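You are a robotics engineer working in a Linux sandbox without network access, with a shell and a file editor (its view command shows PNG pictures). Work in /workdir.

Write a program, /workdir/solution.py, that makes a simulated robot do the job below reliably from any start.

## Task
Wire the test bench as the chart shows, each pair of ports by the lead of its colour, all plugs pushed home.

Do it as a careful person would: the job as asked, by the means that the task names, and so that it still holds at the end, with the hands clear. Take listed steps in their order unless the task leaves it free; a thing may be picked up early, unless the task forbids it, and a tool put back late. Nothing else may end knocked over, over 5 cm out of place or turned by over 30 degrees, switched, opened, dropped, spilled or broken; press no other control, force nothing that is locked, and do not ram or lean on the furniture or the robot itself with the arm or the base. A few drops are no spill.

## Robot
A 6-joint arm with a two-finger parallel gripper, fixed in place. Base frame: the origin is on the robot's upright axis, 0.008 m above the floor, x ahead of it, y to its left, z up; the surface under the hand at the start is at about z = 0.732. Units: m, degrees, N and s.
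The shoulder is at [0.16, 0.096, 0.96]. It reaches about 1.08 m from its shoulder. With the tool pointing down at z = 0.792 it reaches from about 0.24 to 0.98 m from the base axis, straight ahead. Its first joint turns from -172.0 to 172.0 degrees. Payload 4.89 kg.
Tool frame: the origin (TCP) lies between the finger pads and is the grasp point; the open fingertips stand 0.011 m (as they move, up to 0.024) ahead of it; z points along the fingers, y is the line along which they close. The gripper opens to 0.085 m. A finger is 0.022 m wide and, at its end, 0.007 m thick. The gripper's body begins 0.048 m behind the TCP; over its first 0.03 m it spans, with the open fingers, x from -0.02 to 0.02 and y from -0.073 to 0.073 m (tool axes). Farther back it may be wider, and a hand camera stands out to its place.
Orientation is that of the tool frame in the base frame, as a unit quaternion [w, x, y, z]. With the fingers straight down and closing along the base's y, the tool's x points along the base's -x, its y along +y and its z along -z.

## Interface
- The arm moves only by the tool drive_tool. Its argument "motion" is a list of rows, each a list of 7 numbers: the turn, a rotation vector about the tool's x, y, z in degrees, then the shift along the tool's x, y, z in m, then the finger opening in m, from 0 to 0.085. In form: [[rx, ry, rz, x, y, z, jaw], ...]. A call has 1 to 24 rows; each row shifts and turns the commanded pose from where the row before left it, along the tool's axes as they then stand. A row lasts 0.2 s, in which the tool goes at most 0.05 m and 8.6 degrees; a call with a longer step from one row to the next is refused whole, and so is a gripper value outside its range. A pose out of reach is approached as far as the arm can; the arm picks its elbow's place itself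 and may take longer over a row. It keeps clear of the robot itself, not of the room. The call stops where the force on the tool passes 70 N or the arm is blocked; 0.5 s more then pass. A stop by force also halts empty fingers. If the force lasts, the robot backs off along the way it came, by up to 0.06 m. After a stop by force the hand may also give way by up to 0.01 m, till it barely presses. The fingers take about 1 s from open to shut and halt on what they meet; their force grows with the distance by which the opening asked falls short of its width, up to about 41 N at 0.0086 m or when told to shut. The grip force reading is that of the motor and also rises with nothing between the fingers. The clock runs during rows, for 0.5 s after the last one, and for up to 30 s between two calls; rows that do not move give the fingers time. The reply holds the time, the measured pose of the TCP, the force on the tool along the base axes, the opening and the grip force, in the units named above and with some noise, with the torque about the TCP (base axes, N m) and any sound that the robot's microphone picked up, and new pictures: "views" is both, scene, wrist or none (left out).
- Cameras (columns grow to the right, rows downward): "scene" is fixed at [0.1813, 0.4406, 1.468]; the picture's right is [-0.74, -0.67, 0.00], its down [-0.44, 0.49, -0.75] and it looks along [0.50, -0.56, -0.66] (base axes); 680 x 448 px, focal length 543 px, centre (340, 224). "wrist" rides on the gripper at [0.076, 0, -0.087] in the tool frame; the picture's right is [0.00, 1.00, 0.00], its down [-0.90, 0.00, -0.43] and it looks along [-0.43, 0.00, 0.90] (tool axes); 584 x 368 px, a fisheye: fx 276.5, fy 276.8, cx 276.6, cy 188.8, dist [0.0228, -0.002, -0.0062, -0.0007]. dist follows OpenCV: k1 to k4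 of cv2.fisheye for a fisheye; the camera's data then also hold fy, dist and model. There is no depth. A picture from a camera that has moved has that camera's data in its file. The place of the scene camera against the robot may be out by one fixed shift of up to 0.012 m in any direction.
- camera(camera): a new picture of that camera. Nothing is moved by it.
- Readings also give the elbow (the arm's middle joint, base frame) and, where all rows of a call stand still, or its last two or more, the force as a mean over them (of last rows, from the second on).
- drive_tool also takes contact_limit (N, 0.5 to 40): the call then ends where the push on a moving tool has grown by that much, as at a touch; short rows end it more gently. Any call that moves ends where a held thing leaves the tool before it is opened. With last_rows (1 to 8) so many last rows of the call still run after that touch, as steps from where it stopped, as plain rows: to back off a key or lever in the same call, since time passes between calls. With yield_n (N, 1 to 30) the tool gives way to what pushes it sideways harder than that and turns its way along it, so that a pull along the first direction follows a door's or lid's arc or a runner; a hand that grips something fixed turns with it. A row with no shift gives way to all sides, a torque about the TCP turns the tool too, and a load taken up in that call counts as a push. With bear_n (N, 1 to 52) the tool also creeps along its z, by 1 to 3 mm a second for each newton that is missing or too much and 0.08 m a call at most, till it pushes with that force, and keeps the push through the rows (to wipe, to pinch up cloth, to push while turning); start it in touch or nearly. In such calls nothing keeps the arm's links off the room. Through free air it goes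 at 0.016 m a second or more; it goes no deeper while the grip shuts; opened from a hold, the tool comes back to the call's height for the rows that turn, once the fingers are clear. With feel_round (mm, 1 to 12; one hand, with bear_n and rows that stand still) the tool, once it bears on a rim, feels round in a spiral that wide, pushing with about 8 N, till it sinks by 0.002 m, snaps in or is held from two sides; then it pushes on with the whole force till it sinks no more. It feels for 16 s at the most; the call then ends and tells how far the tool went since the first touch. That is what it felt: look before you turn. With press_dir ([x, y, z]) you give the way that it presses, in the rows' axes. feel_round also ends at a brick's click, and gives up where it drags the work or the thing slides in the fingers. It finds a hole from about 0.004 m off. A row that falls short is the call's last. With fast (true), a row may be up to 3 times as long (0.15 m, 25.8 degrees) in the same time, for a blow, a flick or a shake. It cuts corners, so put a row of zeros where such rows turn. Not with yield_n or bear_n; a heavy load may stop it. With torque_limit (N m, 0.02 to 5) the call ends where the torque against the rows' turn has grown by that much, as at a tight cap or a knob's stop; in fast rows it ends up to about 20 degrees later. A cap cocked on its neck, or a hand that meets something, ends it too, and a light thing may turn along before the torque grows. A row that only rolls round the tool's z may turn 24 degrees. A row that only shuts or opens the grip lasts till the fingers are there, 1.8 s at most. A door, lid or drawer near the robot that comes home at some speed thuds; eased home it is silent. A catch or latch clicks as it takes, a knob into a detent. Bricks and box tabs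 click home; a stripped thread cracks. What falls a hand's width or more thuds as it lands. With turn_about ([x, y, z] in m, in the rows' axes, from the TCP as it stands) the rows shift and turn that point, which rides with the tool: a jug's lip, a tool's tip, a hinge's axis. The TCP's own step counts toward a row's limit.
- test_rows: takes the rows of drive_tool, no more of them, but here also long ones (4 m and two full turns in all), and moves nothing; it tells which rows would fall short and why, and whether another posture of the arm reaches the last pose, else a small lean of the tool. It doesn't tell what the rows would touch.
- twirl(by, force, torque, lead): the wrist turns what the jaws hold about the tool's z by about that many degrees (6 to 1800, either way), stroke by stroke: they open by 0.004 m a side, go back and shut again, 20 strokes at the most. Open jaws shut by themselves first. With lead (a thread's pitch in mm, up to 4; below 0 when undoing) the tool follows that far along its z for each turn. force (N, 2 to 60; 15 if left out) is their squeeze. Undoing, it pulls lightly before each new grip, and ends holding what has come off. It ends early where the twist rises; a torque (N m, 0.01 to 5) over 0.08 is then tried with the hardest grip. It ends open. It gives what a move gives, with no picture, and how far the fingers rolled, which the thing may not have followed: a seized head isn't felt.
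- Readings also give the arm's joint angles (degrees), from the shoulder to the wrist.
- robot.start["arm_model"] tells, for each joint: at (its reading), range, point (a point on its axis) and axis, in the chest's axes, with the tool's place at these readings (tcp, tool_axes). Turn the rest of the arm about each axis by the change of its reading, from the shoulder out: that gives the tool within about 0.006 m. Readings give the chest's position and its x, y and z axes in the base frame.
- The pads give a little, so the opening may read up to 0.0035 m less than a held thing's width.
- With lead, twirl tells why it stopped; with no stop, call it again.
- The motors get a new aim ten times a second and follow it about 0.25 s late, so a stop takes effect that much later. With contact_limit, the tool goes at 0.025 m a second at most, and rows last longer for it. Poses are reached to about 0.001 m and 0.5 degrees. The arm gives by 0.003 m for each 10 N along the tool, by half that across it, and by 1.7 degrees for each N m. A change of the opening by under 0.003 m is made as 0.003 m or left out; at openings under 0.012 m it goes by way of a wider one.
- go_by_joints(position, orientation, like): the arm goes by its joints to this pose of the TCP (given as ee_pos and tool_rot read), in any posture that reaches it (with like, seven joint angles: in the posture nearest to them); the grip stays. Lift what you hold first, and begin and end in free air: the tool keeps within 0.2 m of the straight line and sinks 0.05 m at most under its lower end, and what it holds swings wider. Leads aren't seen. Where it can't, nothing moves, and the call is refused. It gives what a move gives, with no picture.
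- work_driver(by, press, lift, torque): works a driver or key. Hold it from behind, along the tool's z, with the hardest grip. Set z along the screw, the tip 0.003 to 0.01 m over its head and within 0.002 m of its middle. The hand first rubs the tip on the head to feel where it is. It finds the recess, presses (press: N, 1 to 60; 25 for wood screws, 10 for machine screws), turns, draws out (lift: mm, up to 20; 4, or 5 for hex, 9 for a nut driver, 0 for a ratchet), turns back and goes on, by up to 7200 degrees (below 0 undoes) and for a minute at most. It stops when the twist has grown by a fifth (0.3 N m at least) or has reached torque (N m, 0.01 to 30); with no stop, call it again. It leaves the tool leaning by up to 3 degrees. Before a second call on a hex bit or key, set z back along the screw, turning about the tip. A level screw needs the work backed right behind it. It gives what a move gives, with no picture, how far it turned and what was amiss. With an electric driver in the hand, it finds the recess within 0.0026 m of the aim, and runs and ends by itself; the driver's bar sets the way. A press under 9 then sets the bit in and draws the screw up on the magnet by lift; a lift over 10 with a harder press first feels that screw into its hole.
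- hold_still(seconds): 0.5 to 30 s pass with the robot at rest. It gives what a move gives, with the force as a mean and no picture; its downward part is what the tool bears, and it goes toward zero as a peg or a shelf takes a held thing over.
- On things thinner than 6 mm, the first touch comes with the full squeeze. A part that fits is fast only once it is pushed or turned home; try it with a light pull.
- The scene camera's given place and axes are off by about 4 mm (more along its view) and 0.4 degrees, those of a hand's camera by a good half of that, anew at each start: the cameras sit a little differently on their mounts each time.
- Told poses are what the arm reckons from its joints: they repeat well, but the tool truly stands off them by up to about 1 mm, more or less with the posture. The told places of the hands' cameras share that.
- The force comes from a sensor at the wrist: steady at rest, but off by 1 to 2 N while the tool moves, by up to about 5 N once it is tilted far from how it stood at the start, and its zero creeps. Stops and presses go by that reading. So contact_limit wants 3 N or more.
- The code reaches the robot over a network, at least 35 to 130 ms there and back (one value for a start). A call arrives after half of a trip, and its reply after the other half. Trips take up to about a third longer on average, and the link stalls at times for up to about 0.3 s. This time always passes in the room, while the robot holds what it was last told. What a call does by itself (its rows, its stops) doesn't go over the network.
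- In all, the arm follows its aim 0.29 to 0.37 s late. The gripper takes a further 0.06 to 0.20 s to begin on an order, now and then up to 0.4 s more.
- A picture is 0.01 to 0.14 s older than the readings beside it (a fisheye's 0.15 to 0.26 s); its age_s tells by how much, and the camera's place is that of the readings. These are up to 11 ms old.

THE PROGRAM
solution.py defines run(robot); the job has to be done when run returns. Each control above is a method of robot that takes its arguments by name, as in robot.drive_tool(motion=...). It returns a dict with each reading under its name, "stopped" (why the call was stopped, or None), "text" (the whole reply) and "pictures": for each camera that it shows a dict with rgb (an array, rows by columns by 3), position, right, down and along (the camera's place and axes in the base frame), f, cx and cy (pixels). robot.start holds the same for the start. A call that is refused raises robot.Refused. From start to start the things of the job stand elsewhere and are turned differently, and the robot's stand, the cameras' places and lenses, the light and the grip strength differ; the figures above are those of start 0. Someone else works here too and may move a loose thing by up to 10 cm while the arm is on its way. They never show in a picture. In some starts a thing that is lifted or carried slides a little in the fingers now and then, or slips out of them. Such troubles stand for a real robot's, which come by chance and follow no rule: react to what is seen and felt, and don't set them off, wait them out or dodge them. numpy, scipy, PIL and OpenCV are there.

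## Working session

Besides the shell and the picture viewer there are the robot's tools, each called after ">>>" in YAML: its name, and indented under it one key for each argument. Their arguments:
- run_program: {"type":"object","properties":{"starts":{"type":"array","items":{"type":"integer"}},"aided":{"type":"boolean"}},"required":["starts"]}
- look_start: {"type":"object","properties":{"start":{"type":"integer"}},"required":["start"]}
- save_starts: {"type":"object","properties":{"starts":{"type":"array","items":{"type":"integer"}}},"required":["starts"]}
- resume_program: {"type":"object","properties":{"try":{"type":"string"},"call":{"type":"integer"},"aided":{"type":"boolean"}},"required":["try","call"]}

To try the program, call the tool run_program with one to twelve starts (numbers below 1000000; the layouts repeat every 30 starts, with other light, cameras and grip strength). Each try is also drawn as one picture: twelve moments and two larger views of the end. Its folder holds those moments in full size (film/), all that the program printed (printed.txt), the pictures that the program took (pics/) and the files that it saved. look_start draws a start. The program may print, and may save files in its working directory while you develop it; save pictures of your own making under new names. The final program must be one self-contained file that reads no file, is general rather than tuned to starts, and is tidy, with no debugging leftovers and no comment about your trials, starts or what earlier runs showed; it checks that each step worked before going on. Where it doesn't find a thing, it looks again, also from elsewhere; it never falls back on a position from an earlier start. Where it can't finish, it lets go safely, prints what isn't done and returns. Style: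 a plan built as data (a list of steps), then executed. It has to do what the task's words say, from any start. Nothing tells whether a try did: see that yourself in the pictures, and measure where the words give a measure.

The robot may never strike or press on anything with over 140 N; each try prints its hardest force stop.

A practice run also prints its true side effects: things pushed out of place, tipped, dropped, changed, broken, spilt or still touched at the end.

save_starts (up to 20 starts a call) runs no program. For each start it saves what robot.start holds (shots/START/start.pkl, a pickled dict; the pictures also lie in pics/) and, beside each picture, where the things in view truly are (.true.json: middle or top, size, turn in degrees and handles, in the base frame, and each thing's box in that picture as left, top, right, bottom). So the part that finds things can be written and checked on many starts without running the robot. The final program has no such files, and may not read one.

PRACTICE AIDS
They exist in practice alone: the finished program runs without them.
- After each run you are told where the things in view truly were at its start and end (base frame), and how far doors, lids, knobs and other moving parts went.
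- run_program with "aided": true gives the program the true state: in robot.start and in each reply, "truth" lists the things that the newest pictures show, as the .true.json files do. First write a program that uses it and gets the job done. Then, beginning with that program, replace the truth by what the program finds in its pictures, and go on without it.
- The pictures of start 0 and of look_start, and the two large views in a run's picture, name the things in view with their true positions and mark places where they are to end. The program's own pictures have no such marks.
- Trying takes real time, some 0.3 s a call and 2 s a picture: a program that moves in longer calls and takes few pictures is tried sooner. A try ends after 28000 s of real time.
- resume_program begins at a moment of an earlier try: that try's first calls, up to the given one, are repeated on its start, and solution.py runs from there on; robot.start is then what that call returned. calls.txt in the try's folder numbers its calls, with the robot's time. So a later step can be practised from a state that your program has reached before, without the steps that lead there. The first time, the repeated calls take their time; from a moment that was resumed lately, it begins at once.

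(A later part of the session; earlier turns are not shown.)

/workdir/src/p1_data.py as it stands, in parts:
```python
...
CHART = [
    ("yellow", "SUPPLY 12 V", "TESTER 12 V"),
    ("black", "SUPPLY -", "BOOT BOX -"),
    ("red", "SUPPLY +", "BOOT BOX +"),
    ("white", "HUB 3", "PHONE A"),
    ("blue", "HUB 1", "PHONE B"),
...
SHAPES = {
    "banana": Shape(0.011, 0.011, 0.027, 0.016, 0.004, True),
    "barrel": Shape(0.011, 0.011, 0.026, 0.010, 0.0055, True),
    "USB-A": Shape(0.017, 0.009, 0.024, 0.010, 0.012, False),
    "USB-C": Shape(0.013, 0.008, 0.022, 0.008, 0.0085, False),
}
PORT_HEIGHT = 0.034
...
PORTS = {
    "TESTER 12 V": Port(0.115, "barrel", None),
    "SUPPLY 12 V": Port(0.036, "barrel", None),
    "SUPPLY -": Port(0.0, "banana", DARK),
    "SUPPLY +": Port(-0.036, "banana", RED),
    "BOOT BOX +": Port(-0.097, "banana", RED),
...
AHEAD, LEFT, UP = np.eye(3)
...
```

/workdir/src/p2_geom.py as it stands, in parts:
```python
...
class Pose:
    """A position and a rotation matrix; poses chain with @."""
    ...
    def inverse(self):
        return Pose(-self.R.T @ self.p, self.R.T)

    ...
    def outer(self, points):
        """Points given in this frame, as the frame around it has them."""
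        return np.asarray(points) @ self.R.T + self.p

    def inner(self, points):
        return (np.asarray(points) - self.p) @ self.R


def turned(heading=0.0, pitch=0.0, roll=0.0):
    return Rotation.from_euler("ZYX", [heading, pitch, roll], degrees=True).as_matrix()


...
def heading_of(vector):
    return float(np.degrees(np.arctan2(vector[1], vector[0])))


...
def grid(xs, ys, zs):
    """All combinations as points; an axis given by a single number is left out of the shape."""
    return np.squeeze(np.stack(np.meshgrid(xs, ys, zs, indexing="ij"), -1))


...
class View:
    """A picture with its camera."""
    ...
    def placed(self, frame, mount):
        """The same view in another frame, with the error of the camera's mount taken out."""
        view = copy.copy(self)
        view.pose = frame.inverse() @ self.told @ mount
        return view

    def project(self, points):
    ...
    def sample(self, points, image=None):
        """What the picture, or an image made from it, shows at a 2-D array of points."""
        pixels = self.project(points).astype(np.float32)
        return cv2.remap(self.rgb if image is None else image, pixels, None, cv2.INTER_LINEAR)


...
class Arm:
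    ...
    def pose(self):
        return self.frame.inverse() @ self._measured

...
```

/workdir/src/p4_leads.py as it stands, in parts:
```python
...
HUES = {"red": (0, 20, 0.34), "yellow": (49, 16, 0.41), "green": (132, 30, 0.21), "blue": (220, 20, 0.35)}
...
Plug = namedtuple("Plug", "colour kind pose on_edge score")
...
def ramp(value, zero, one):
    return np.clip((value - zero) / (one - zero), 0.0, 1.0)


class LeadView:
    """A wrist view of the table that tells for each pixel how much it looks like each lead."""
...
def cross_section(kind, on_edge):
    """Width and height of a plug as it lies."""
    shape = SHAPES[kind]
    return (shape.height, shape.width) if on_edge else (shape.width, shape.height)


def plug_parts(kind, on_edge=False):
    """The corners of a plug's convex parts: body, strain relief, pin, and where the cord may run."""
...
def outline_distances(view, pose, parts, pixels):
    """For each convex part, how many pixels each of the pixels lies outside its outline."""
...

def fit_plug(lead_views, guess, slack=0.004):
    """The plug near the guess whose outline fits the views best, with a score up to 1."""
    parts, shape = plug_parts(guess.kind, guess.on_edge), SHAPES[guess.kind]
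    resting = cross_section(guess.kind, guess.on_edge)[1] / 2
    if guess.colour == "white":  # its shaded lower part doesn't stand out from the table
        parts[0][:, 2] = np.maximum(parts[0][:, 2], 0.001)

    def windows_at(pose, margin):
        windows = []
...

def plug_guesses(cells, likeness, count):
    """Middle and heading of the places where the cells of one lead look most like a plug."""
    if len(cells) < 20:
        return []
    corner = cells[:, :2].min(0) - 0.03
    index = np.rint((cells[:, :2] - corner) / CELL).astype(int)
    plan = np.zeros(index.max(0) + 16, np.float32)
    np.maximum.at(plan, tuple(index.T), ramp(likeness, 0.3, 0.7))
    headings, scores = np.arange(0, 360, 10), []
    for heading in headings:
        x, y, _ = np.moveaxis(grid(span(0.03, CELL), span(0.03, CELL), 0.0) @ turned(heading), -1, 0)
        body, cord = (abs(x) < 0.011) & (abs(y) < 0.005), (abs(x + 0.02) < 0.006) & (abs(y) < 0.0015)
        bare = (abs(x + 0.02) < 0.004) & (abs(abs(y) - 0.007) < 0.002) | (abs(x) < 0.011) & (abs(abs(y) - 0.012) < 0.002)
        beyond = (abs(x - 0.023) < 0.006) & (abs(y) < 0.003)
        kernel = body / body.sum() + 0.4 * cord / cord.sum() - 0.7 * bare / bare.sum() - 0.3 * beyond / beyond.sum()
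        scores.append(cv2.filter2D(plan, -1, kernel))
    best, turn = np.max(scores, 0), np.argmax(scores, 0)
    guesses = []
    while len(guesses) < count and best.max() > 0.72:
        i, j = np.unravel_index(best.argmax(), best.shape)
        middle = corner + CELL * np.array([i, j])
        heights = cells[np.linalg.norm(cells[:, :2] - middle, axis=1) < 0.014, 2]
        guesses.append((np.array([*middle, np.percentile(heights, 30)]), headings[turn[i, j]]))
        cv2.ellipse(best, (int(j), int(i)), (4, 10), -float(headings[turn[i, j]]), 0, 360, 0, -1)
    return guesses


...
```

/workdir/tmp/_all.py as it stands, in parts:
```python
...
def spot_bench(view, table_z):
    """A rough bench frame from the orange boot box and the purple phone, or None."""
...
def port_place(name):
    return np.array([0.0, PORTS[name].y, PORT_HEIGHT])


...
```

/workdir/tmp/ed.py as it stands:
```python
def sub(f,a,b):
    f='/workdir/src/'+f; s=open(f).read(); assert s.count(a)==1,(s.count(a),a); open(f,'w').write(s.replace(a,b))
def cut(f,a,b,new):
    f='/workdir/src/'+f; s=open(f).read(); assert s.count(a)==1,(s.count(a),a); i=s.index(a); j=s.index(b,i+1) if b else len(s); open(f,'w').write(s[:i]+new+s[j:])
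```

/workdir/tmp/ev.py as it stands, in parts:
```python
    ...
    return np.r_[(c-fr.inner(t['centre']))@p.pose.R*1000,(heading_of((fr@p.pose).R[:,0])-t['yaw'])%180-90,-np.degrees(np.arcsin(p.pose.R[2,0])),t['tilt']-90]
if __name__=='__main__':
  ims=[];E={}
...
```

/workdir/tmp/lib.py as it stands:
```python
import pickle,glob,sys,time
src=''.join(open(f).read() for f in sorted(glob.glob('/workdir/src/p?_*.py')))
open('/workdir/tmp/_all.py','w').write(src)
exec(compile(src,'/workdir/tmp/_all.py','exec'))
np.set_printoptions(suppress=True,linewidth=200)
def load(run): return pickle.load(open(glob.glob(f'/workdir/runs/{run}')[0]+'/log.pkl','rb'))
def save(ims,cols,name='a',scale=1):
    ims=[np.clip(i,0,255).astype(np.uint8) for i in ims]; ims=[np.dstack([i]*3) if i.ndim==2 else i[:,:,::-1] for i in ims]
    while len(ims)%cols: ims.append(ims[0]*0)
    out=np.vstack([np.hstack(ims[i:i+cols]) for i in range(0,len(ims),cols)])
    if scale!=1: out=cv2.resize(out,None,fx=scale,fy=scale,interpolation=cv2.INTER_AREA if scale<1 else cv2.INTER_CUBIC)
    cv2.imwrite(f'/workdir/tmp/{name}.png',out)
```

```bash
cd /workdir && cat > tmp/prof.py <<'EOF'
import sys,re,glob
for f in sorted(glob.glob(f'/workdir/runs/{sys.argv[1]}/notes.txt')):
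    cur=None;out=[]
    for l in open(f):
        w=l.split()
        if 'STEP' in l: cur=[f.split('/')[-2][4:]+' '+w[0]+' '+' '.join(w[3:-6]),[],[]];out.append(cur)
        if ' poke ' in l: cur[1].append('%.1f'%float(w[4]))
        if '  push' in l:
            v=[float(x) for x in re.findall(r'-?\d+\.\d+',l)]; cur[2].append('%.1f:%d%s'%(v[0],-v[3],'*'*('snap' in l)))
    for c in out:
        if c[2] or len(sys.argv)>2: print(c[0],'|',' '.join(c[1]),'|',' '.join(c[2]))
EOF
python3 tmp/prof.py '008_*' | cut -c1-230; cat >> tmp/lib.py <<'EOF'
class Lazy(dict):
    def __missing__(s,k):
        assert k=='rgb'; im=cv2.imread(s['file'])[:,:,::-1]; assert int(im.astype(np.int64).sum())==s['sum']; return im
def load(run):
    d=sorted(glob.glob(f'/workdir/runs/{run}'))[0]; L=pickle.load(open(d+'/log.pkl','rb'))
    if not isinstance(L,tuple): return L
    F=sorted([f for f in glob.glob(d+'/pics/*.png') if not f.split('/')[-1].startswith('000_')],key=lambda f:int(f.split('/')[-1].split('_')[0]))
    load.scenes=L[1]
    return [Lazy(p,file=f) for p,f in zip(L[0],F)]
EOF
cat > tmp/show.py <<'EOF'
from lib import *
# usage: show.py run idx,idx scale cols [crop x0,y0,x1,y1]
L=load(sys.argv[1]); idx=[int(i) for i in sys.argv[2].split(',')]; sc=float(sys.argv[3]); ims=[]
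for i in idx:
    im=L[i]['rgb']
    if len(sys.argv)>5:
        x0,y0,x1,y1=map(int,sys.argv[5].split(',')); im=im[y0:y1,x0:x1]
    im=cv2.resize(im,None,fx=sc,fy=sc,interpolation=cv2.INTER_CUBIC if sc>1 else cv2.INTER_AREA); cv2.putText(im,f"{i} {L[i]['tag']}",(5,15),0,.5,(255,0,0),1); ims.append(im)
save(ims,int(sys.argv[4]))
EOF
cd tmp; python3 show.py 008_start1 44,45,46,47,103,104,105,106 2 4 205,110,350,250
```

```text
start1 c23 black BOOT BOX - | 6.2 | -9.7:1 -9.7:1 -8.4:2 -7.6:3 -6.4:3 -5.9:4 -5.0:6 -4.5:8 -4.0:9 -2.0:8 -1.6:8 -0.2:8*
start1 c157 red BOOT BOX + | 5.2 | -10.8:4 -10.7:4 -10.3:7 -8.2:4 -7.0:4 -6.9:4 -6.1:6 -5.6:8 -5.2:10 -4.8:12 -4.3:14 -4.0:15 -3.4:18 -3.1:19 -0.0:14*
start1 c247 red SUPPLY + | 5.2 | -10.8:4 -10.7:4 -10.1:7 -10.1:8 -8.2:5 -7.4:5 -6.1:6 -5.8:7 -5.3:10 -5.1:11 -4.4:14 -4.1:15 -3.8:17 -3.4:19 -3.0:21 0.1:15*
start1 c339 black SUPPLY - | 5.1 | -10.9:2 -10.8:5 -9.4:4 -8.6:4 -7.7:4 -6.7:5 -6.3:7 -6.0:7 -5.5:9 -4.9:11 -4.4:14 -4.1:15 -1.6:13 -1.5:13 -0.6:13*
start1 c571 white HUB 3 | 3.8 | -6.1:2 -6.1:4 -5.2:6 -4.8:8 -3.8:9 -2.7:8 -1.6:8 -0.5:8*
start1 c654 green HUB 4 | 0.7 3.3 | -6.6:3 -6.6:3 -6.1:6 -5.8:7 -5.1:9 -4.8:11 -4.1:14 -4.0:16 -2.6:15 -1.5:15 -1.0:17*
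start1 c921 yellow TESTER 12 V | 3.5 | -6.5:0 -6.4:4 -6.3:6 -5.3:9 -4.9:11 -4.5:12 -4.2:13 -2.3:13 -1.9:13 -0.4:13*
start24 c23 black BOOT BOX - | 10.7 | -5.3:2 -5.3:2 -4.8:5 -4.0:7 -3.5:8 -1.5:6 -1.0:7*
start24 c153 black SUPPLY - | 11.4 | -4.8:2 -4.5:5 -4.5:6 -3.8:7 -2.8:7 -2.0:8 -0.6:8*
start24 c188 red BOOT BOX + | 7.4 | -8.8:0 -8.7:2 -7.3:2 -6.3:2 -5.6:3 -5.0:5 -4.6:6 -3.9:8 -3.5:9 -1.2:8 -0.6:8*
start24 c370 red SUPPLY + | 11.3 | -4.7:2 -4.4:6 -4.4:6 -3.8:7 -3.1:9 -1.8:8 -0.9:8 0.2:8*
start24 c406 green HUB 4 | 2.6 3.5 | -6.7:0 -6.6:4 -6.5:7 -6.0:8 -5.5:10 -4.9:11 -4.6:13 -2.2:11 -1.1:10*
start24 c671 white HUB 3 | 0.6 3.4 | -6.8:3 -6.1:6 -5.8:6 -5.0:8 -4.5:9 -3.6:8 -1.5:8*
start24 c774 green PHONE C | 2.2 1.5 1.3 2.1 5.0 | -2.8:2 -1.5:2 -1.0:3 -0.4:5 -0.4:7 -0.3:9 -0.3:14 -0.2:16 -0.2:18 -0.1:21 0.1:25 1.0:26 1.6:26 2.2:27 3.8:27 3.8:27 4.5:30
start24 c879 blue HUB 1 | 2.7 3.2 | -6.8:5 -6.8:5 -6.4:7 -5.4:9 -5.1:12 -4.6:13 -4.2:15 -3.7:17 -3.7:19 -1.5:16 -0.6:16*
start24 c920 yellow TESTER 12 V | 4.4 | -5.7:5 -5.7:4 -5.3:6 -4.3:8 -3.8:9 -2.6:8 -1.8:7 -0.1:8*
start8 c70 black BOOT BOX - | 5.5 | -10.6:2 -10.6:2 -10.5:5 -9.6:8 -7.0:5 -7.0:4 -6.1:6 -5.7:7 -5.0:10 -4.8:11 -4.0:14 -3.7:16 -2.4:13 -1.4:14 -0.1:14*
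start8 c113 black SUPPLY - | 5.1 | -10.9:3 -11.0:3 -10.6:6 -9.5:7 -8.2:5 -6.4:5 -6.4:5 -5.6:8 -5.3:10 -4.8:12 -4.5:14 -3.8:15 -3.6:16 -3.4:18 -1.7:15 -0.2:15*
start8 c157 white HUB 3 | 2.2 1.8 0.6 3.3 | -6.8:0 -6.7:4 -6.6:7 -5.8:8 -5.3:11 -4.9:14 -4.8:15 -4.4:16 -3.8:19 -3.8:21 -0.7:15*
start8 c395 red BOOT BOX + | 7.3 | -8.7:0 -8.6:2 -8.2:2 -7.0:2 -6.2:3 -5.7:4 -5.5:5 -4.5:6 -4.1:8 -2.3:7 -1.7:7 -0.3:8*
start8 c442 red SUPPLY + | 10.5 | -5.6:3 -5.4:5 -5.4:5 -4.7:7 -3.2:10 -3.2:10 -2.1:10 -0.9:10*
start8 c805 blue HUB 1 | 3.6 | -6.5:2 -6.3:6 -6.3:6 -5.9:8 -4.8:10 -4.7:13 -3.8:13 -3.5:13 -3.4:17 -0.7:12*
start8 c1001 yellow SUPPLY 12 V | 3.8 | -6.2:3 -5.9:6 -5.7:7 -5.2:8 -4.7:9 -4.2:11 -3.4:11 -2.8:11 -0.9:11*
start8 c1038 white PHONE A | 3.0 | -4.9:2 -4.9:5 -4.8:7 -4.3:9 -3.5:9 -2.4:9 -1.3:8*
```

View /workdir/tmp/a.png

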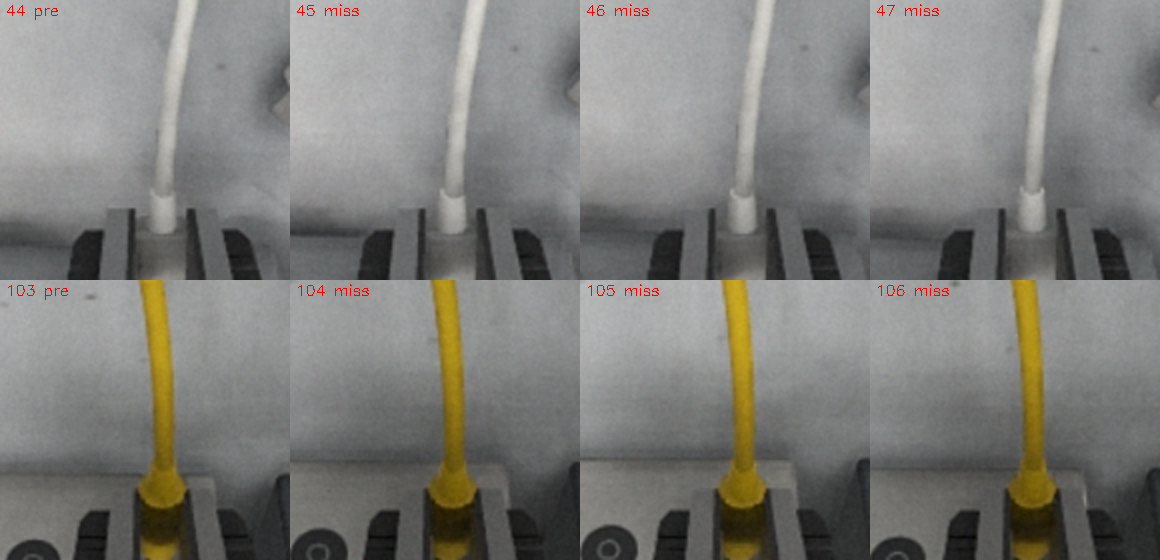

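```bash
cd /workdir/tmp; python3 show.py 008_start1 44,45,46,47,200,103,104,105,106,179 3 5 238,205,318,310
```

```text
(no output)
```

View /workdir/tmp/a.png

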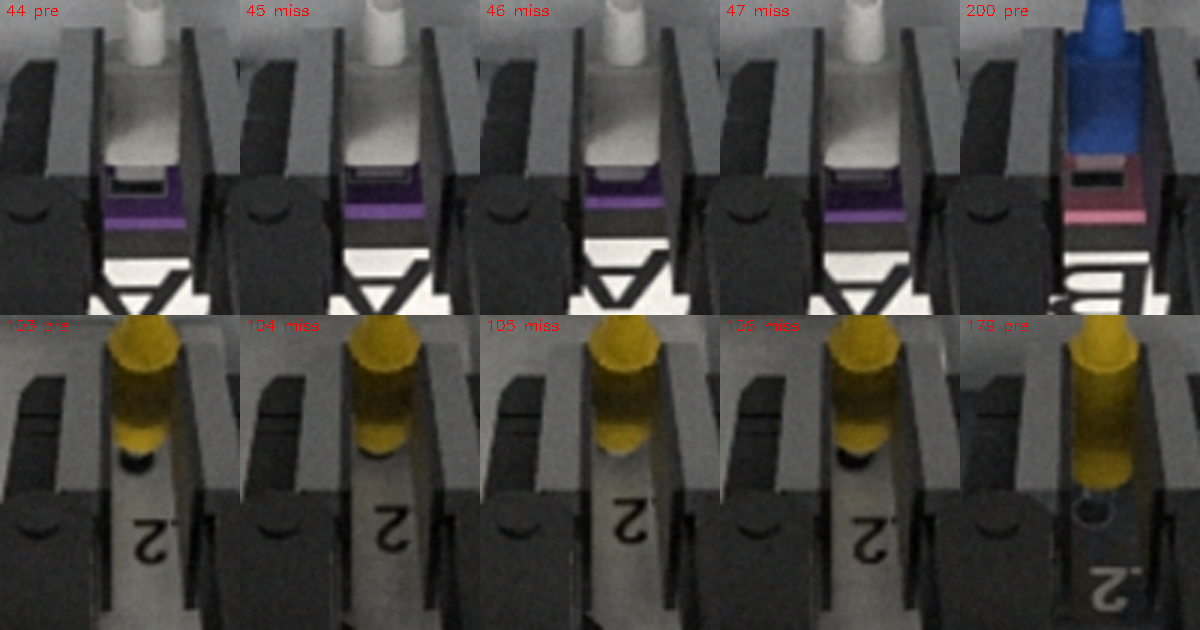

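```bash
cd /workdir/tmp; cat > t.py <<'EOF'
from lib import *
ims=[]
for run in ('008_start1','008_start8','008_start24'):
  L=load(run); P=[p for p in L if p['tag']=='pre']; print(np.round(P[0]['mount'][0]*1000,1),Rotation.from_matrix(P[0]['mount'][1]).as_rotvec(degrees=True).round(2))
  for p in P[:6]:
    fr=Pose(*p['frame']); v=View(p).placed(fr,Pose(*p['mount'])); w,x,y,z=p['tool_rot']; tool=fr.inverse()@Pose(p['ee_pos'],Rotation.from_quat([x,y,z,w]).as_matrix())
    name=min(PORTS,key=lambda n:abs(PORTS[n].y-tool.p[1]))
    x0,y0=248,200; sc=3.4
    im=cv2.resize(p['rgb'][y0:y0+90,x0:x0+60],None,fx=sc,fy=sc,interpolation=cv2.INTER_CUBIC); im=(255*(im/255.)**.7).astype(np.uint8)
    pts=[port_place(name)]+[tool.outer([.011,s*p['jaw']/2,.0242]) for s in (-1,1)]
    for q in v.project(np.array(pts)): cv2.drawMarker(im,tuple(np.rint((q-[x0,y0]+.5)*sc-.5).astype(int).tolist()),(0,255,0),0,7,1)
    ims.append(im)
save(ims,6)
EOF
python3 t.py
```

```text
[-4.1  1.1  0.4] [-0.09  0.04  0.05]
[1.7 1.9 3. ] [-0.04 -0.03 -0.1 ]
[ 0.5 -0.1  3.3] [-0.03  0.19 -0.05]
```

View /workdir/tmp/a.png

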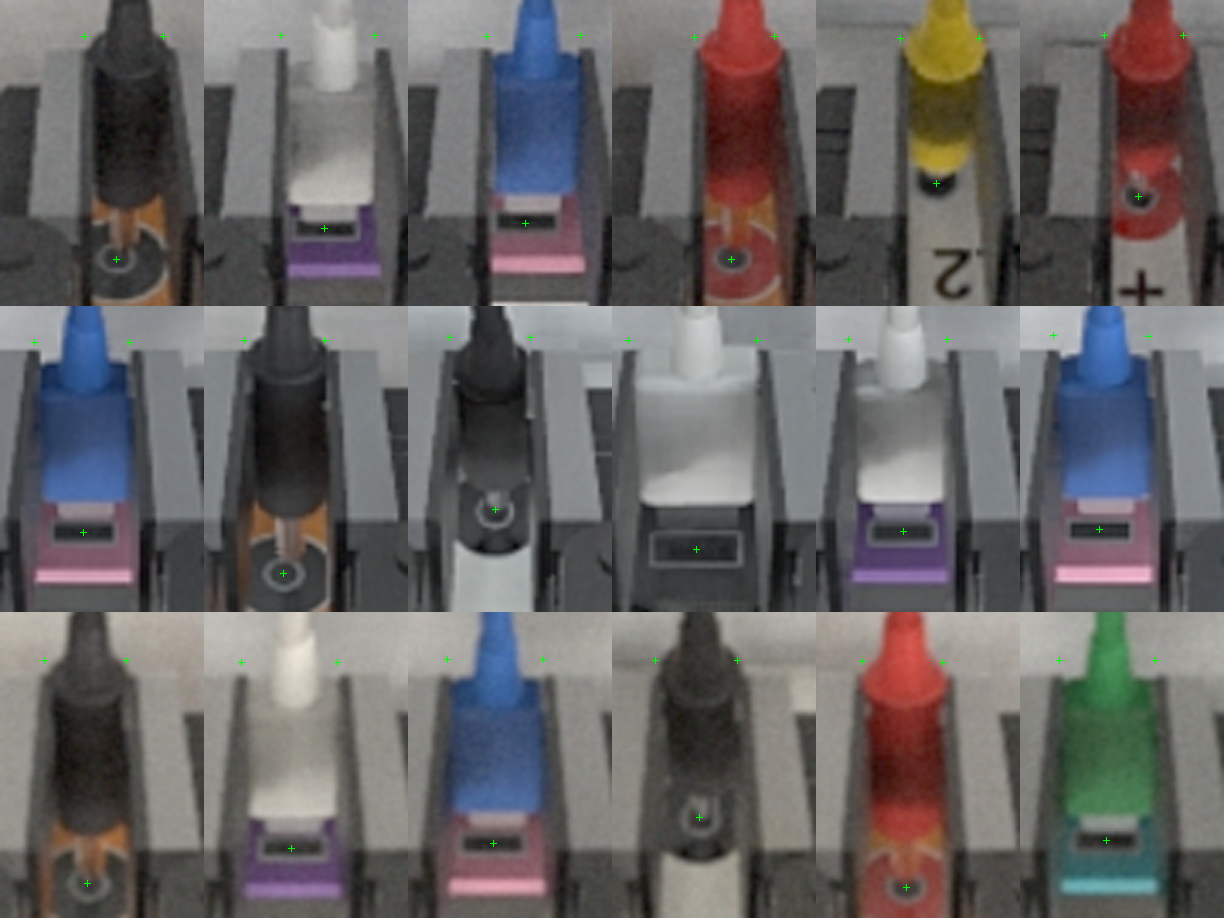

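```bash
cd /workdir; grep -E 'CARRY|FREE|free|HEARD|STOPPED|down False|CRASH|EDGE' runs/008_*/notes.txt | cut -c10-170 | sed 's/notes.txt://'; grep -h hover runs/008_*/notes.txt | awk '$4<0.9'; grep width runs/008_*/notes.txt | awk '{print $4}' | sort | uniq -c | tr '\n' ' '; echo; grep STEP runs/008_*/notes.txt | awk '$(NF)!=$(NF-1)' | cut -c10-100; cd tmp; cat > t.py <<'EOF'
from lib import *
for run in sorted(glob.glob('/workdir/runs/'+sys.argv[1])):
  L=load(run.split('/')[-1]); fr=Pose(*L[-1]['frame']); out={}
  for p in L:
    for t in p['truth'] or []:
      if 'plug' in t['name']:
        c=fr.inner(t['centre'])
        if abs(c[2]-.034)<.002 and c[0]>-.02 and p['tag']=='survey':
            n=min(PORTS,key=lambda n:abs(PORTS[n].y-c[1])); s=SHAPES[PORTS[n].kind]
            out[n]=np.round((c-port_place(n)+(s.length-s.pin)/2*AHEAD)*1000,1).tolist()
  print(out)
EOF
python3 t.py '008_*'
```

```text
start24/c509 p244 CARRY None 2.80 [-1.0 2.4 0.2] [-44.9 -196.5 56.5]
start24/c716 p343 STOPPED stopped in row 2: the held thing left the tool; the commanded pose is now the measured one
start8/c384 p170 HEARD thud
start8/c905 p451 FREE 1.81 4.00 [-141.4 5.6 29.3]
start8/c913 p453 free [-152.9 -9.9 0.0] [-291.3 21.8 27.1] None
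start8/c931 p465 FREE 0.93 4.00 [-65.9 0.5 19.5]
start8/c938 p467 free [-72.3 25.1 0.0] [-302.3 -22.5 25.2] None
start8/c1073 p532 FREE 0.56 4.00 [-47.9 0.2 20.5]
start8/c1080 p534 free [-57.5 6.8 0.0] [-179.9 -123.1 25.1] None
c906 p452 hover 0.00 [0.0 0.0 0.0]
c932 p466 hover 0.00 [0.0 0.0 0.0]
c1074 p533 hover 0.00 [0.0 0.0 0.0]
      1 0.00      19 10.80       5 10.90       9 12.70       7 12.80       8 12.90       5 13.20       1 13.70       1 16.50      10 16.80       2 17.10       1 17.30       2 2.90       1 3.10 
start24/notes.txt:c498 p240 STEP blue HUB 1 4.59 try 1 plugs 6 7
start24/notes.txt:c532 p263 STEP green PHONE C 5.38 try 3 plugs 6 7
start8/notes.txt:c442 p205 STEP red SUPPLY + 1.68 try 1 plugs 7 8
start8/notes.txt:c485 p229 STEP white PHONE A 4.84 try 3 plugs 6 7
start8/notes.txt:c538 p257 STEP blue PHONE B 5.35 try 3 plugs 6 7
start8/notes.txt:c591 p285 STEP white PHONE A 6.92 try 4 plugs 6 7
start8/notes.txt:c644 p313 STEP blue PHONE B 8.39 try 4 plugs 6 7
start8/notes.txt:c698 p341 STEP white PHONE A 8.88 try 5 plugs 6 7
start8/notes.txt:c751 p369 STEP blue PHONE B 9.13 try 5 plugs 6 7
start8/notes.txt:c805 p397 STEP blue HUB 1 5.27 try 2 plugs 6 7
start8/notes.txt:c849 p421 STEP blue PHONE B 10.78 try 6 plugs 5 6
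start8/notes.txt:c903 p449 STEP yellow SUPPLY 12 V 10.29 try 1 plugs 5 6
{'BOOT BOX -': [-0.7, -0.6, -0.1], 'BOOT BOX +': [-1.2, -0.6, -0.1], 'SUPPLY +': [-0.8, -0.5, -0.1], 'SUPPLY -': [-1.3, -0.5, -0.1], 'HUB 3': [-1.5, -1.6, -0.1], 'HUB 4': [-1.7, 0.3, -0.1], 'TESTER 12 V': [-1.1, -0.3, -0.1]}
{'BOOT BOX -': [-1.0, 0.4, -0.5], 'SUPPLY -': [-0.5, -0.1, -0.5], 'BOOT BOX +': [-0.9, 0.5, -0.5], 'SUPPLY +': [-0.7, -0.3, -0.5], 'HUB 4': [-1.6, -1.3, -0.5], 'HUB 3': [-2.3, 0.8, -0.5], 'TESTER 12 V': [-0.2, 0.1, 0.5]}
{'BOOT BOX -': [0.2, 0.0, 0.1], 'SUPPLY -': [-1.0, -0.2, 0.1], 'HUB 3': [-1.3, 0.1, 0.1], 'BOOT BOX +': [0.1, -0.3, 0.1], 'SUPPLY +': [-0.9, 0.1, 0.1], 'SUPPLY 12 V': [-1.5, 0.1, 0.1], 'PHONE A': [-1.4, -0.0, 1.1]}
```

```bash
cd /workdir; grep -h ' seen ' runs/008_*/notes.txt | python3 -c "
import sys,re,numpy as np
E={}
for l in sys.stdin:
    w=l.split(); m=re.search(r'pitch (\S+) err \[(.*)\]',l)
    if m:
        e=np.array([*map(float,m[2].split()),float(m[1])]); E.setdefault((w[3],w[4]),[]).append(e)
        if abs(e[4])>1 or abs(e[5])>1.5 or abs(e[:3]).max()>1.8: print(l.strip()[:130])
np.set_printoptions(suppress=True)
for k,e in E.items(): print(k,len(e),np.median(e,0).round(1),np.std(e,0).round(1))
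"
```

```text
c65 p41 seen white USB-C  0.85 [-85.3 -378.4 4.4] hd -33 pitch 2.98 err [0.8 0.3 1.0 0.1 -1.0]
c525 p239 seen green USB-C  0.94 [-89.4 -253.2 4.2] hd 45 pitch 2.28 err [0.0 -0.0 -0.4 0.4 -3.0]
c573 p260 seen white USB-A  0.86 [-52.4 -319.1 4.8] hd 20 pitch 1.63 err [0.9 -0.3 0.1 -0.3 0.0]
c656 p298 seen green USB-A  0.96 [-30.6 -304.0 5.0] hd -2 pitch 5.66 err [0.6 -0.2 -0.1 0.1 -8.0]
c698 p316 seen green USB-C  0.93 [-54.7 -522.4 4.4] hd -50 pitch 3.57 err [0.6 0.4 0.0 -0.5 -5.0]
c743 p336 seen white USB-C  0.87 [-16.5 -405.4 4.1] hd 1 pitch 3.04 err [0.8 0.5 -0.4 -0.4 -2.0]
c880 p396 seen white USB-C  0.87 [-48.5 -374.9 4.5] hd 0 pitch 8.60 err [0.5 -0.1 0.8 0.4 -8.0]
c959 p430 seen yellow barrel  0.98 [-105.1 184.4 5.6] hd 83 pitch 9.03 err [0.8 0.3 0.2 -4.0 -9.0]
c1004 p450 seen white USB-C  0.86 [-48.6 -375.6 4.7] hd -2 pitch 8.00 err [0.5 0.5 0.9 0.2 -8.0]
c1048 p469 seen yellow barrel  0.98 [-42.1 47.9 5.1] hd 33 pitch 3.30 err [0.4 0.1 -0.3 0.4 -3.0]
c230 p117 seen green USB-C  0.95 [-44.6 -263.8 4.7] hd -4 pitch -1.74 err [0.8 -0.6 0.9 0.3 0.0]
c408 p197 seen green USB-A  0.95 [-75.8 -291.5 5.5] hd 45 pitch -2.00 err [-0.3 -0.4 0.8 -0.2 0.0]
c534 p265 seen green USB-C  0.92 [-110.2 -446.2 6.7] hd -59 pitch 2.26 err [1.2 -0.0 0.6 1.4 -3.0]
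c627 p305 seen white USB-A  0.88 [-9.8 -369.1 6.9] hd -30 pitch -1.90 err [0.4 -0.3 2.2 -0.1 0.0]
c673 p325 seen white USB-A  0.89 [-48.4 -263.5 6.5] hd -5 pitch -1.93 err [-0.0 0.0 1.8 -0.1 0.0]
c710 p342 seen white USB-C  0.82 [-15.4 -237.6 6.0] hd -35 pitch 16.75 err [-0.4 0.0 -0.6 12.1 -15.0]
c776 p376 seen green USB-C  0.95 [-57.8 -520.1 5.0] hd -55 pitch -2.65 err [1.3 -0.1 1.1 -0.4 0.0]
c1001 p468 seen green USB-C  0.94 [-56.5 -533.1 4.8] hd -46 pitch -1.55 err [0.6 -0.7 1.1 -0.6 0.0]
c351 p162 seen white USB-C  0.86 [-55.8 -363.5 4.6] hd -39 pitch 2.05 err [0.5 -0.4 0.7 -0.1 -1.0]
c487 p231 seen white USB-C  0.86 [-53.0 -382.2 4.6] hd -48 pitch 2.10 err [0.5 -0.2 -0.2 0.3 -1.0]
c593 p287 seen white USB-C  0.86 [-53.9 -386.0 4.8] hd -48 pitch 2.36 err [0.4 -0.2 -0.1 0.5 -1.0]
c700 p343 seen white USB-C  0.86 [-51.1 -386.3 4.7] hd -47 pitch 2.16 err [0.8 0.2 -0.1 0.1 -1.0]
c905 p451 seen yellow barrel  0.73 [-30.6 -75.6 6.2] hd 5 pitch -3.70 err [0.3 -0.1 -0.5 5.1 0.0]
c1040 p517 seen white USB-C  0.86 [-67.5 -359.3 4.9] hd -49 pitch 1.89 err [0.3 0.5 1.0 -0.1 -1.0]
('black', 'banana') 6 [ 0.2  0.  -1.2 -0.1  0.  -0.1] [0.3 0.3 0.3 0.3 0.  0.4]
('white', 'USB-C') 12 [ 0.5  0.1  0.8  0.1 -1.   2.3] [0.3 0.3 0.7 3.3 4.4 4.6]
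('red', 'banana') 6 [ 0.2  0.2 -0.4 -0.3  0.  -0. ] [0.3 0.5 0.3 0.3 0.  0.2]
('yellow', 'barrel') 14 [ 0.6  0.3 -0.4  0.2  0.  -0.2] [0.4 0.3 0.3 1.8 2.4 2.7]
('green', 'USB-C') 7 [ 0.8 -0.1  0.9 -0.4 -1.  -0.5] [0.4 0.5 0.7 0.7 1.8 2.2]
('white', 'USB-A') 4 [ 0.3 -0.3  1.7 -0.1  0.  -1.4] [0.3 0.2 0.8 0.1 0.4 1.5]
('green', 'USB-A') 5 [ 0.3 -0.2 -0.1 -0.2  0.  -0.1] [0.5 0.4 0.5 0.2 3.1 2.7]
```

```bash
cd /workdir/tmp; cat > sc.py <<'EOF'
from lib import *
# sc.py run:i,j,k ... [cols=N]  top views of the logged scenes
RGB=[(230,200,0),(0,0,0),(220,30,30),(255,255,255),(30,80,230),(20,160,50),(150,90,40)]
def top(S,label,sc=700):
    im=np.full((int(.34*sc),int(.86*sc),3),130,np.uint8); cells=S['cells'].astype(float)
    def px(P): P=np.atleast_2d(P); return np.rint(np.c_[(.23-P[:,1])*sc,(.006-P[:,0])*sc]).astype(int)
    o=np.argsort(cells[:,2])
    for q,c,z in zip(px(cells[o]),S['colours'][o],cells[o,2]): im[max(q[1]-1,0):q[1]+1,max(q[0]-1,0):q[0]+1]=RGB[c]
    for c,k,p,R,e,score in S['plugs']:
        s=SHAPES[k]; w=cross_section(k,e)[0]/2+.002
        cv2.polylines(im,[px(Pose(p,R).outer([[0,w,0],[s.pin,0,0],[0,-w,0],[-s.length,-w,0],[-s.length,w,0]]))],True,(0,255,255) if score>.8 else (255,0,255),1)
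    cv2.putText(im,label,(3,len(im)-5),0,.45,(0,255,255)); im[-1]=im[:,-1]=0
    return im
if __name__=='__main__':
    ims=[];cols=2
    for a in sys.argv[1:]:
        if a.startswith('cols='): cols=int(a[5:]); continue
        r,idx=a.split(':'); load(r)
        ims+=[top(load.scenes[int(i)],f'{r} s{i} p{load.scenes[int(i)]["pic"]}') for i in idx.split(',')]
    save(ims,cols)
EOF
python3 sc.py 008_start8:2,4,5,6,14,16,19 008_start24:7,12,18 008_start1:8,19; grep -E 'scene|STEP' ../runs/008_start8/notes.txt | awk '/scene/{s=$4} /STEP/{printf "%s:%s %s%s; ", s,$4,$5,$6}'; echo; sed -n '/^c372/,/^c386/p' ../runs/008_start8/notes.txt | head; grep -n -B8 -A2 thud ../runs/008_start8/calls.txt | cut -c1-200
```

```text
0:blue PHONEB; 1:black BOOTBOX; 2:black SUPPLY-; 3:white HUB3; 4:white PHONEA; 5:blue PHONEB; 6:blue HUB1; 7:white PHONEA; 8:red BOOTBOX; 9:red SUPPLY+; 10:white PHONEA; 11:blue PHONEB; 12:white PHONEA; 13:blue PHONEB; 14:white PHONEA; 15:blue PHONEB; 16:blue HUB1; 17:blue PHONEB; 18:yellow SUPPLY12; 19:yellow TESTER12; 20:yellow TESTER12; 21:yellow SUPPLY12; 22:white PHONEA; 23:green HUB4; 
```

View /workdir/tmp/a.png

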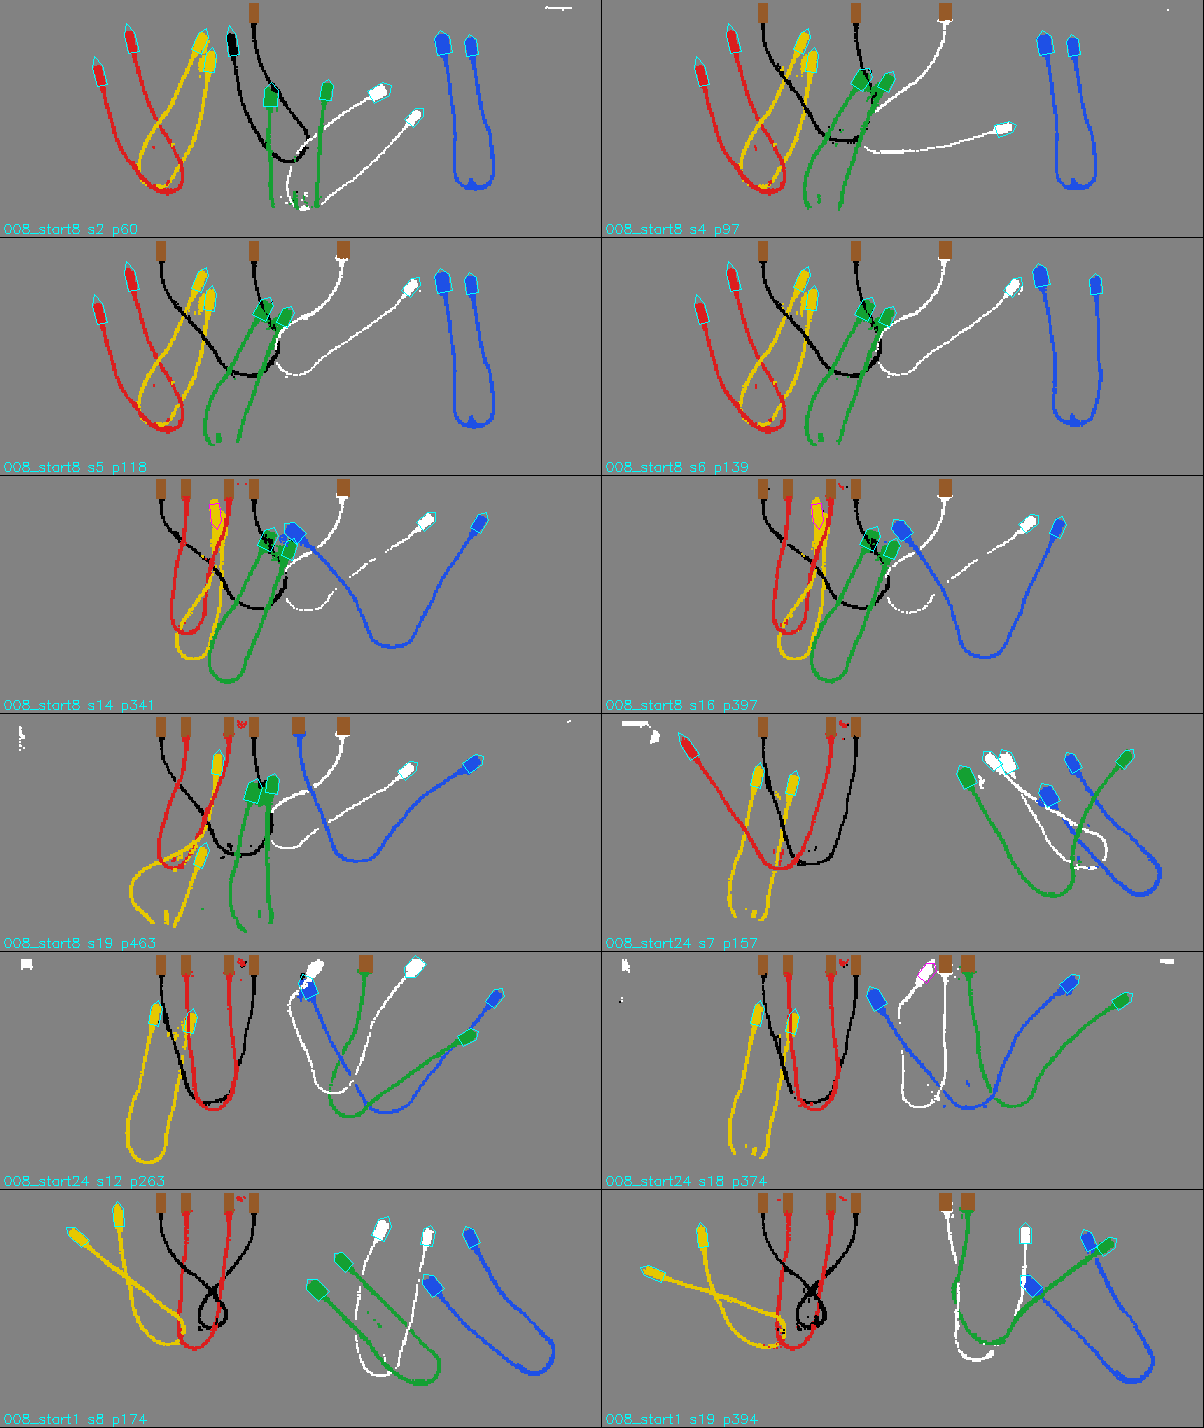

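```bash
cd /workdir; grep -B9 -A2 thud runs/008_start8/notes.txt | cut -c1-120; awk 'NR>=400 && NR<=412' runs/008_start8/calls.txt | cut -c1-160 | head -4; cd tmp; cat > t.py <<'EOF'
from lib import *
ims=[]
for s in (0,5,8,12,13,21):
    st=pickle.load(open(f'/workdir/shots/{s}/start.pkl','rb')); v=View(st['pictures']['scene']); fr=spot_bench(v,.74)
    P=grid(np.arange(.25,-.6,-.004),np.arange(.5,-1.0,-.004),0.)
    im=v.placed(fr,Pose()).sample(P)
    im[(abs(P[...,0]*10-np.rint(P[...,0]*10))<.021)&(abs(P[...,1]*10-np.rint(P[...,1]*10))<.03)]=(255,0,255)
    im[61:65,123:128]=(0,255,0)
    ims.append(im)
save(ims,3)
EOF
python3 t.py
```

```text
c351 p162 grip 0.07 tilt 7.95 [-3.5 0.0 -0.2] 24.00
c352 p163 hover 0.91 [2.2 -0.6 -1.5]
c356 p163 down True [0.4 0.0 0.3] [0.5 -0.3 0.5]
c357 p163 width 13.20
c361 p165 poke 0.00 2.33 [0.1 0.3 -0.7] 
c365 p166 poke 2.00 0.72 [-0.8 0.4 0.1] 
c369 p167 poke -2.00 0.93 [-1.0 0.2 -0.3] 
c373 p168 poke 4.00 0.83 [-0.5 -0.2 0.2] 
c377 p169 poke -4.00 0.64 [-0.7 0.4 0.0] 
c384 p170 HEARD thud
c395 p181 scene 8 views 11 t 818
c395 p181 STEP red BOOT BOX + 4.16 try 1 plugs 9 9
400 752.3 s drive_tool
401 753.5 s drive_tool
402 753.7 s camera
403 756.7 s drive_tool
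```

View /workdir/tmp/a.png

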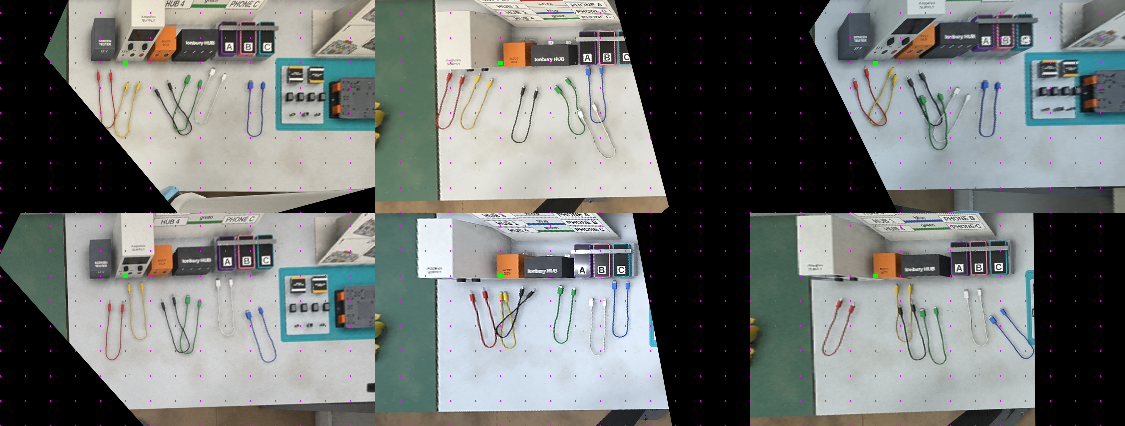

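```bash
cd /workdir/tmp && cat > e1.py <<'EOF'
from ed import *
cut('p4_leads.py','def fit_plug(','def plug_guesses(','''class Outline:
    """Compares a plug's outline with what the nearest views show within a margin of it."""

    def __init__(self, lead_views, plug, margin=0.003):
        parts, self.windows, self.thinning = plug_parts(plug.kind, plug.on_edge), [], 0.0
        self.solid = parts[:2]
        if plug.colour == "white":  # its rim and its shaded lower part don't stand out from the table
            parts[0][:, 2], self.thinning = np.maximum(parts[0][:, 2], 0.001), 0.7
        for lead_view in sorted(lead_views, key=lambda v: np.linalg.norm(v.view.pose.p - plug.pose.p)):
            view = lead_view.view
            corners = view.project(plug.pose.outer(np.vstack(self.solid)))
            reach = margin * view.focal[0] / np.linalg.norm(view.pose.p - plug.pose.p)
            low = np.maximum(corners.min(0) - reach, 0).astype(int)
            high = np.maximum(corners.max(0) + reach + 2, 0).astype(int)
            pixels = np.argwhere(lead_view.valid[low[1]:high[1], low[0]:high[0]].T) + low
            body, relief, pin, cord = outline_distances(view, plug.pose, parts, pixels)
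            area = cv2.contourArea(cv2.convexHull(corners[:len(parts[0])].astype(np.float32)))
            if (body < 0).sum() < (0.25 if in_port(plug) else 0.6) * area + 20:
                continue
            keep = (np.minimum(body, relief) < reach) & (cord > 0)
            if plug.colour not in HUES:  # the metal may look black or white
                keep &= (pin > 0) | (body < -1)
            at = tuple(pixels[keep].T[::-1])
            own = lead_view.maps[plug.colour][at]
            self.windows.append((view, pixels[keep], own, ramp(lead_view.taken[at] - own, 0.6, 0.2)))
            if len(self.windows) == 4:
                break

    def _compare(self, pose):
        """For each pixel: how much the plug would fill it, its colour does, and no other lead does."""
        distances = [np.minimum(*outline_distances(view, pose, self.solid, pixels)) for view, pixels, _, _ in self.windows]
        own, bare = (np.concatenate([window[i] for window in self.windows]) for i in (2, 3))
        return ramp(np.concatenate(distances) + self.thinning, 1.1, -1.1), own, bare

    def misfit(self, pose):
        model, own, bare = self._compare(pose)
        return (model - own) * bare

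    def score(self, pose):
        """Up to 1 for a perfect fit."""
        if not self.windows:
            return 0.0
        model, own, bare = self._compare(pose)
        misfit = ramp(abs(model - own), 0.15, 0.85) * bare + 0.3 * model * (1 - bare)
        return float(1 - misfit.sum() / (model.sum() + 1))


def in_port(plug):
    return plug.pose.p[0] > -SHAPES[plug.kind].pin - 0.001 and abs(plug.pose.p[2] - PORT_HEIGHT) < 0.004


def pitch_of(pose):
    return -float(np.degrees(np.arcsin(pose.R[2, 0])))


def fit_plug(lead_views, guess):
    """The plug near the guess whose outline fits the views best."""
    half, resting = SHAPES[guess.kind].length / 2 * AHEAD, cross_section(guess.kind, guess.on_edge)[1] / 2

    def pose_of(x):
        return Pose(x[:3] / 1000, turned(x[3], x[4])) @ Pose(half)

    def residuals(x):
        return np.r_[outline.misfit(pose_of(x)), 0.8 * (x[2] - 1000 * resting) / np.hypot(1, (x[2] - 1000 * resting) / 3), 0.35 * x[4]]

    x = np.r_[1000 * guess.pose.outer(-half), heading_of(guess.pose.R[:, 0]), pitch_of(guess.pose)]
    for margin, rounds in ((0.004, 5), (0.003, 3)):
        outline = Outline(lead_views, guess._replace(pose=pose_of(x)), margin)
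        if not outline.windows:
            return guess._replace(score=0.0)
        for _ in range(rounds):
            now = residuals(x)
            slopes = np.array([(residuals(x + nudge) - now) / 0.05 for nudge in 0.05 * np.eye(5)])
            x -= np.clip(np.linalg.solve(slopes @ slopes.T + 0.05 * np.eye(5), slopes @ now), -4, 4)
    return guess._replace(pose=pose_of(x), score=outline.score(pose_of(x)))


def plug_in_port(lead_views, colour, port):
    """The plug that fits the views best of those that stick in the port, wholly or in part."""
    kind = PORTS[port].kind
    plugs = [Plug(colour, kind, Pose(port_place(port) - gap * AHEAD), False, 0.0) for gap in np.arange(0.0, SHAPES[kind].pin, 0.0015)]
    return max((plug._replace(score=Outline(lead_views, plug).score(plug.pose)) for plug in plugs), key=lambda plug: plug.score)


''')
EOF
python3 e1.py; cat > t.py <<'EOF'
from lib import *
for run,idx in (('008_start1',(8,23)),('008_start8',(4,23)),('008_start24',(12,23))):
  L=load(run)
  for i in idx:
    S=load.scenes[i]; P=L[S['pic']-S['n']+1:S['pic']+1]
    V=[LeadView(View(p).placed(Pose(*p['frame']),Pose(*p['mount']))) for p in P]; t=time.time()
    o=[(c,n,plug_in_port(V,c,n)) for c,*ns in CHART for n in ns]
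    print(run,i,'%.1fs'%(time.time()-t),' '.join('%s%s %.2f/%.1f'%('*'*((c,n) in S['seated']),c[:3],p.score,-p.pose.p[0]*1000) for c,n,p in o))
EOF
python3 t.py
```

```text
008_start1 8 0.3s yel 0.03/9.0 yel 0.01/1.5 *bla 0.75/1.5 *bla 0.69/3.0 *red 0.98/-0.0 *red 0.97/1.5 whi 0.00/4.5 whi 0.00/7.5 blu 0.00/4.5 blu 0.01/6.0 gre 0.00/3.0 gre 0.07/6.0
008_start1 23 0.2s yel 0.01/1.5 *yel 0.91/1.5 *bla 0.76/1.5 *bla 0.68/1.5 *red 0.95/1.5 *red 0.95/1.5 *whi 0.31/6.0 whi 0.00/-0.0 blu 0.00/4.5 blu 0.01/4.5 *gre 0.89/3.0 gre 0.00/4.5
008_start8 4 0.3s yel 0.01/1.5 yel 0.04/3.0 *bla 0.77/-0.0 *bla 0.69/3.0 red 0.00/-0.0 red 0.00/1.5 *whi 0.39/6.0 whi 0.01/6.0 blu 0.00/3.0 blu 0.01/4.5 gre 0.00/4.5 gre 0.07/6.0
008_start8 23 0.2s *yel 0.93/1.5 yel 0.01/1.5 *bla 0.63/1.5 *bla 0.67/1.5 *red 0.96/1.5 *red 0.94/1.5 *whi 0.40/6.0 *whi 0.57/6.0 *blu 0.84/1.5 blu 0.01/6.0 gre 0.00/4.5 gre 0.08/6.0
008_start24 12 0.4s yel 0.00/4.5 yel 0.04/3.0 *bla 0.64/1.5 *bla 0.64/1.5 *red 0.93/1.5 *red 0.94/1.5 whi 0.08/7.5 whi 0.00/-0.0 blu 0.09/9.0 blu 0.01/4.5 *gre 0.67/3.0 gre 0.00/4.5
008_start24 23 0.2s yel 0.01/7.5 *yel 0.90/1.5 *bla 0.67/-0.0 *bla 0.63/1.5 *red 0.97/-0.0 *red 0.95/1.5 *whi 0.48/7.5 whi 0.00/7.5 *blu 0.74/3.0 blu 0.00/7.5 *gre 0.67/3.0 gre 0.00/6.0
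```

```bash
cd /workdir/tmp && cat > t.py <<'EOF'
from lib import *
ims=[]
for run,i in (('008_start1',23),('008_start8',23)):
    L=load(run); S=load.scenes[i]; P=L[S['pic']-S['n']+1:S['pic']+1]
    V=[LeadView(View(p).placed(Pose(*p['frame']),Pose(*p['mount']))) for p in P]
    c=port_place('HUB 3')-.025*AHEAD
    for v in sorted(V,key=lambda v:np.linalg.norm(v.view.pose.p-c))[:3]:
        q=v.view.project(c).astype(int); s=np.s_[q[1]-30:q[1]+30,q[0]-25:q[0]+25]
        ims+=[v.view.rgb[s],np.dstack([v.maps['white'][s]*255,v.maps['white'][s]*255,v.valid[s]*120])]
save(ims,6,scale=3)
EOF
python3 t.py
```

```text
(no output)
```

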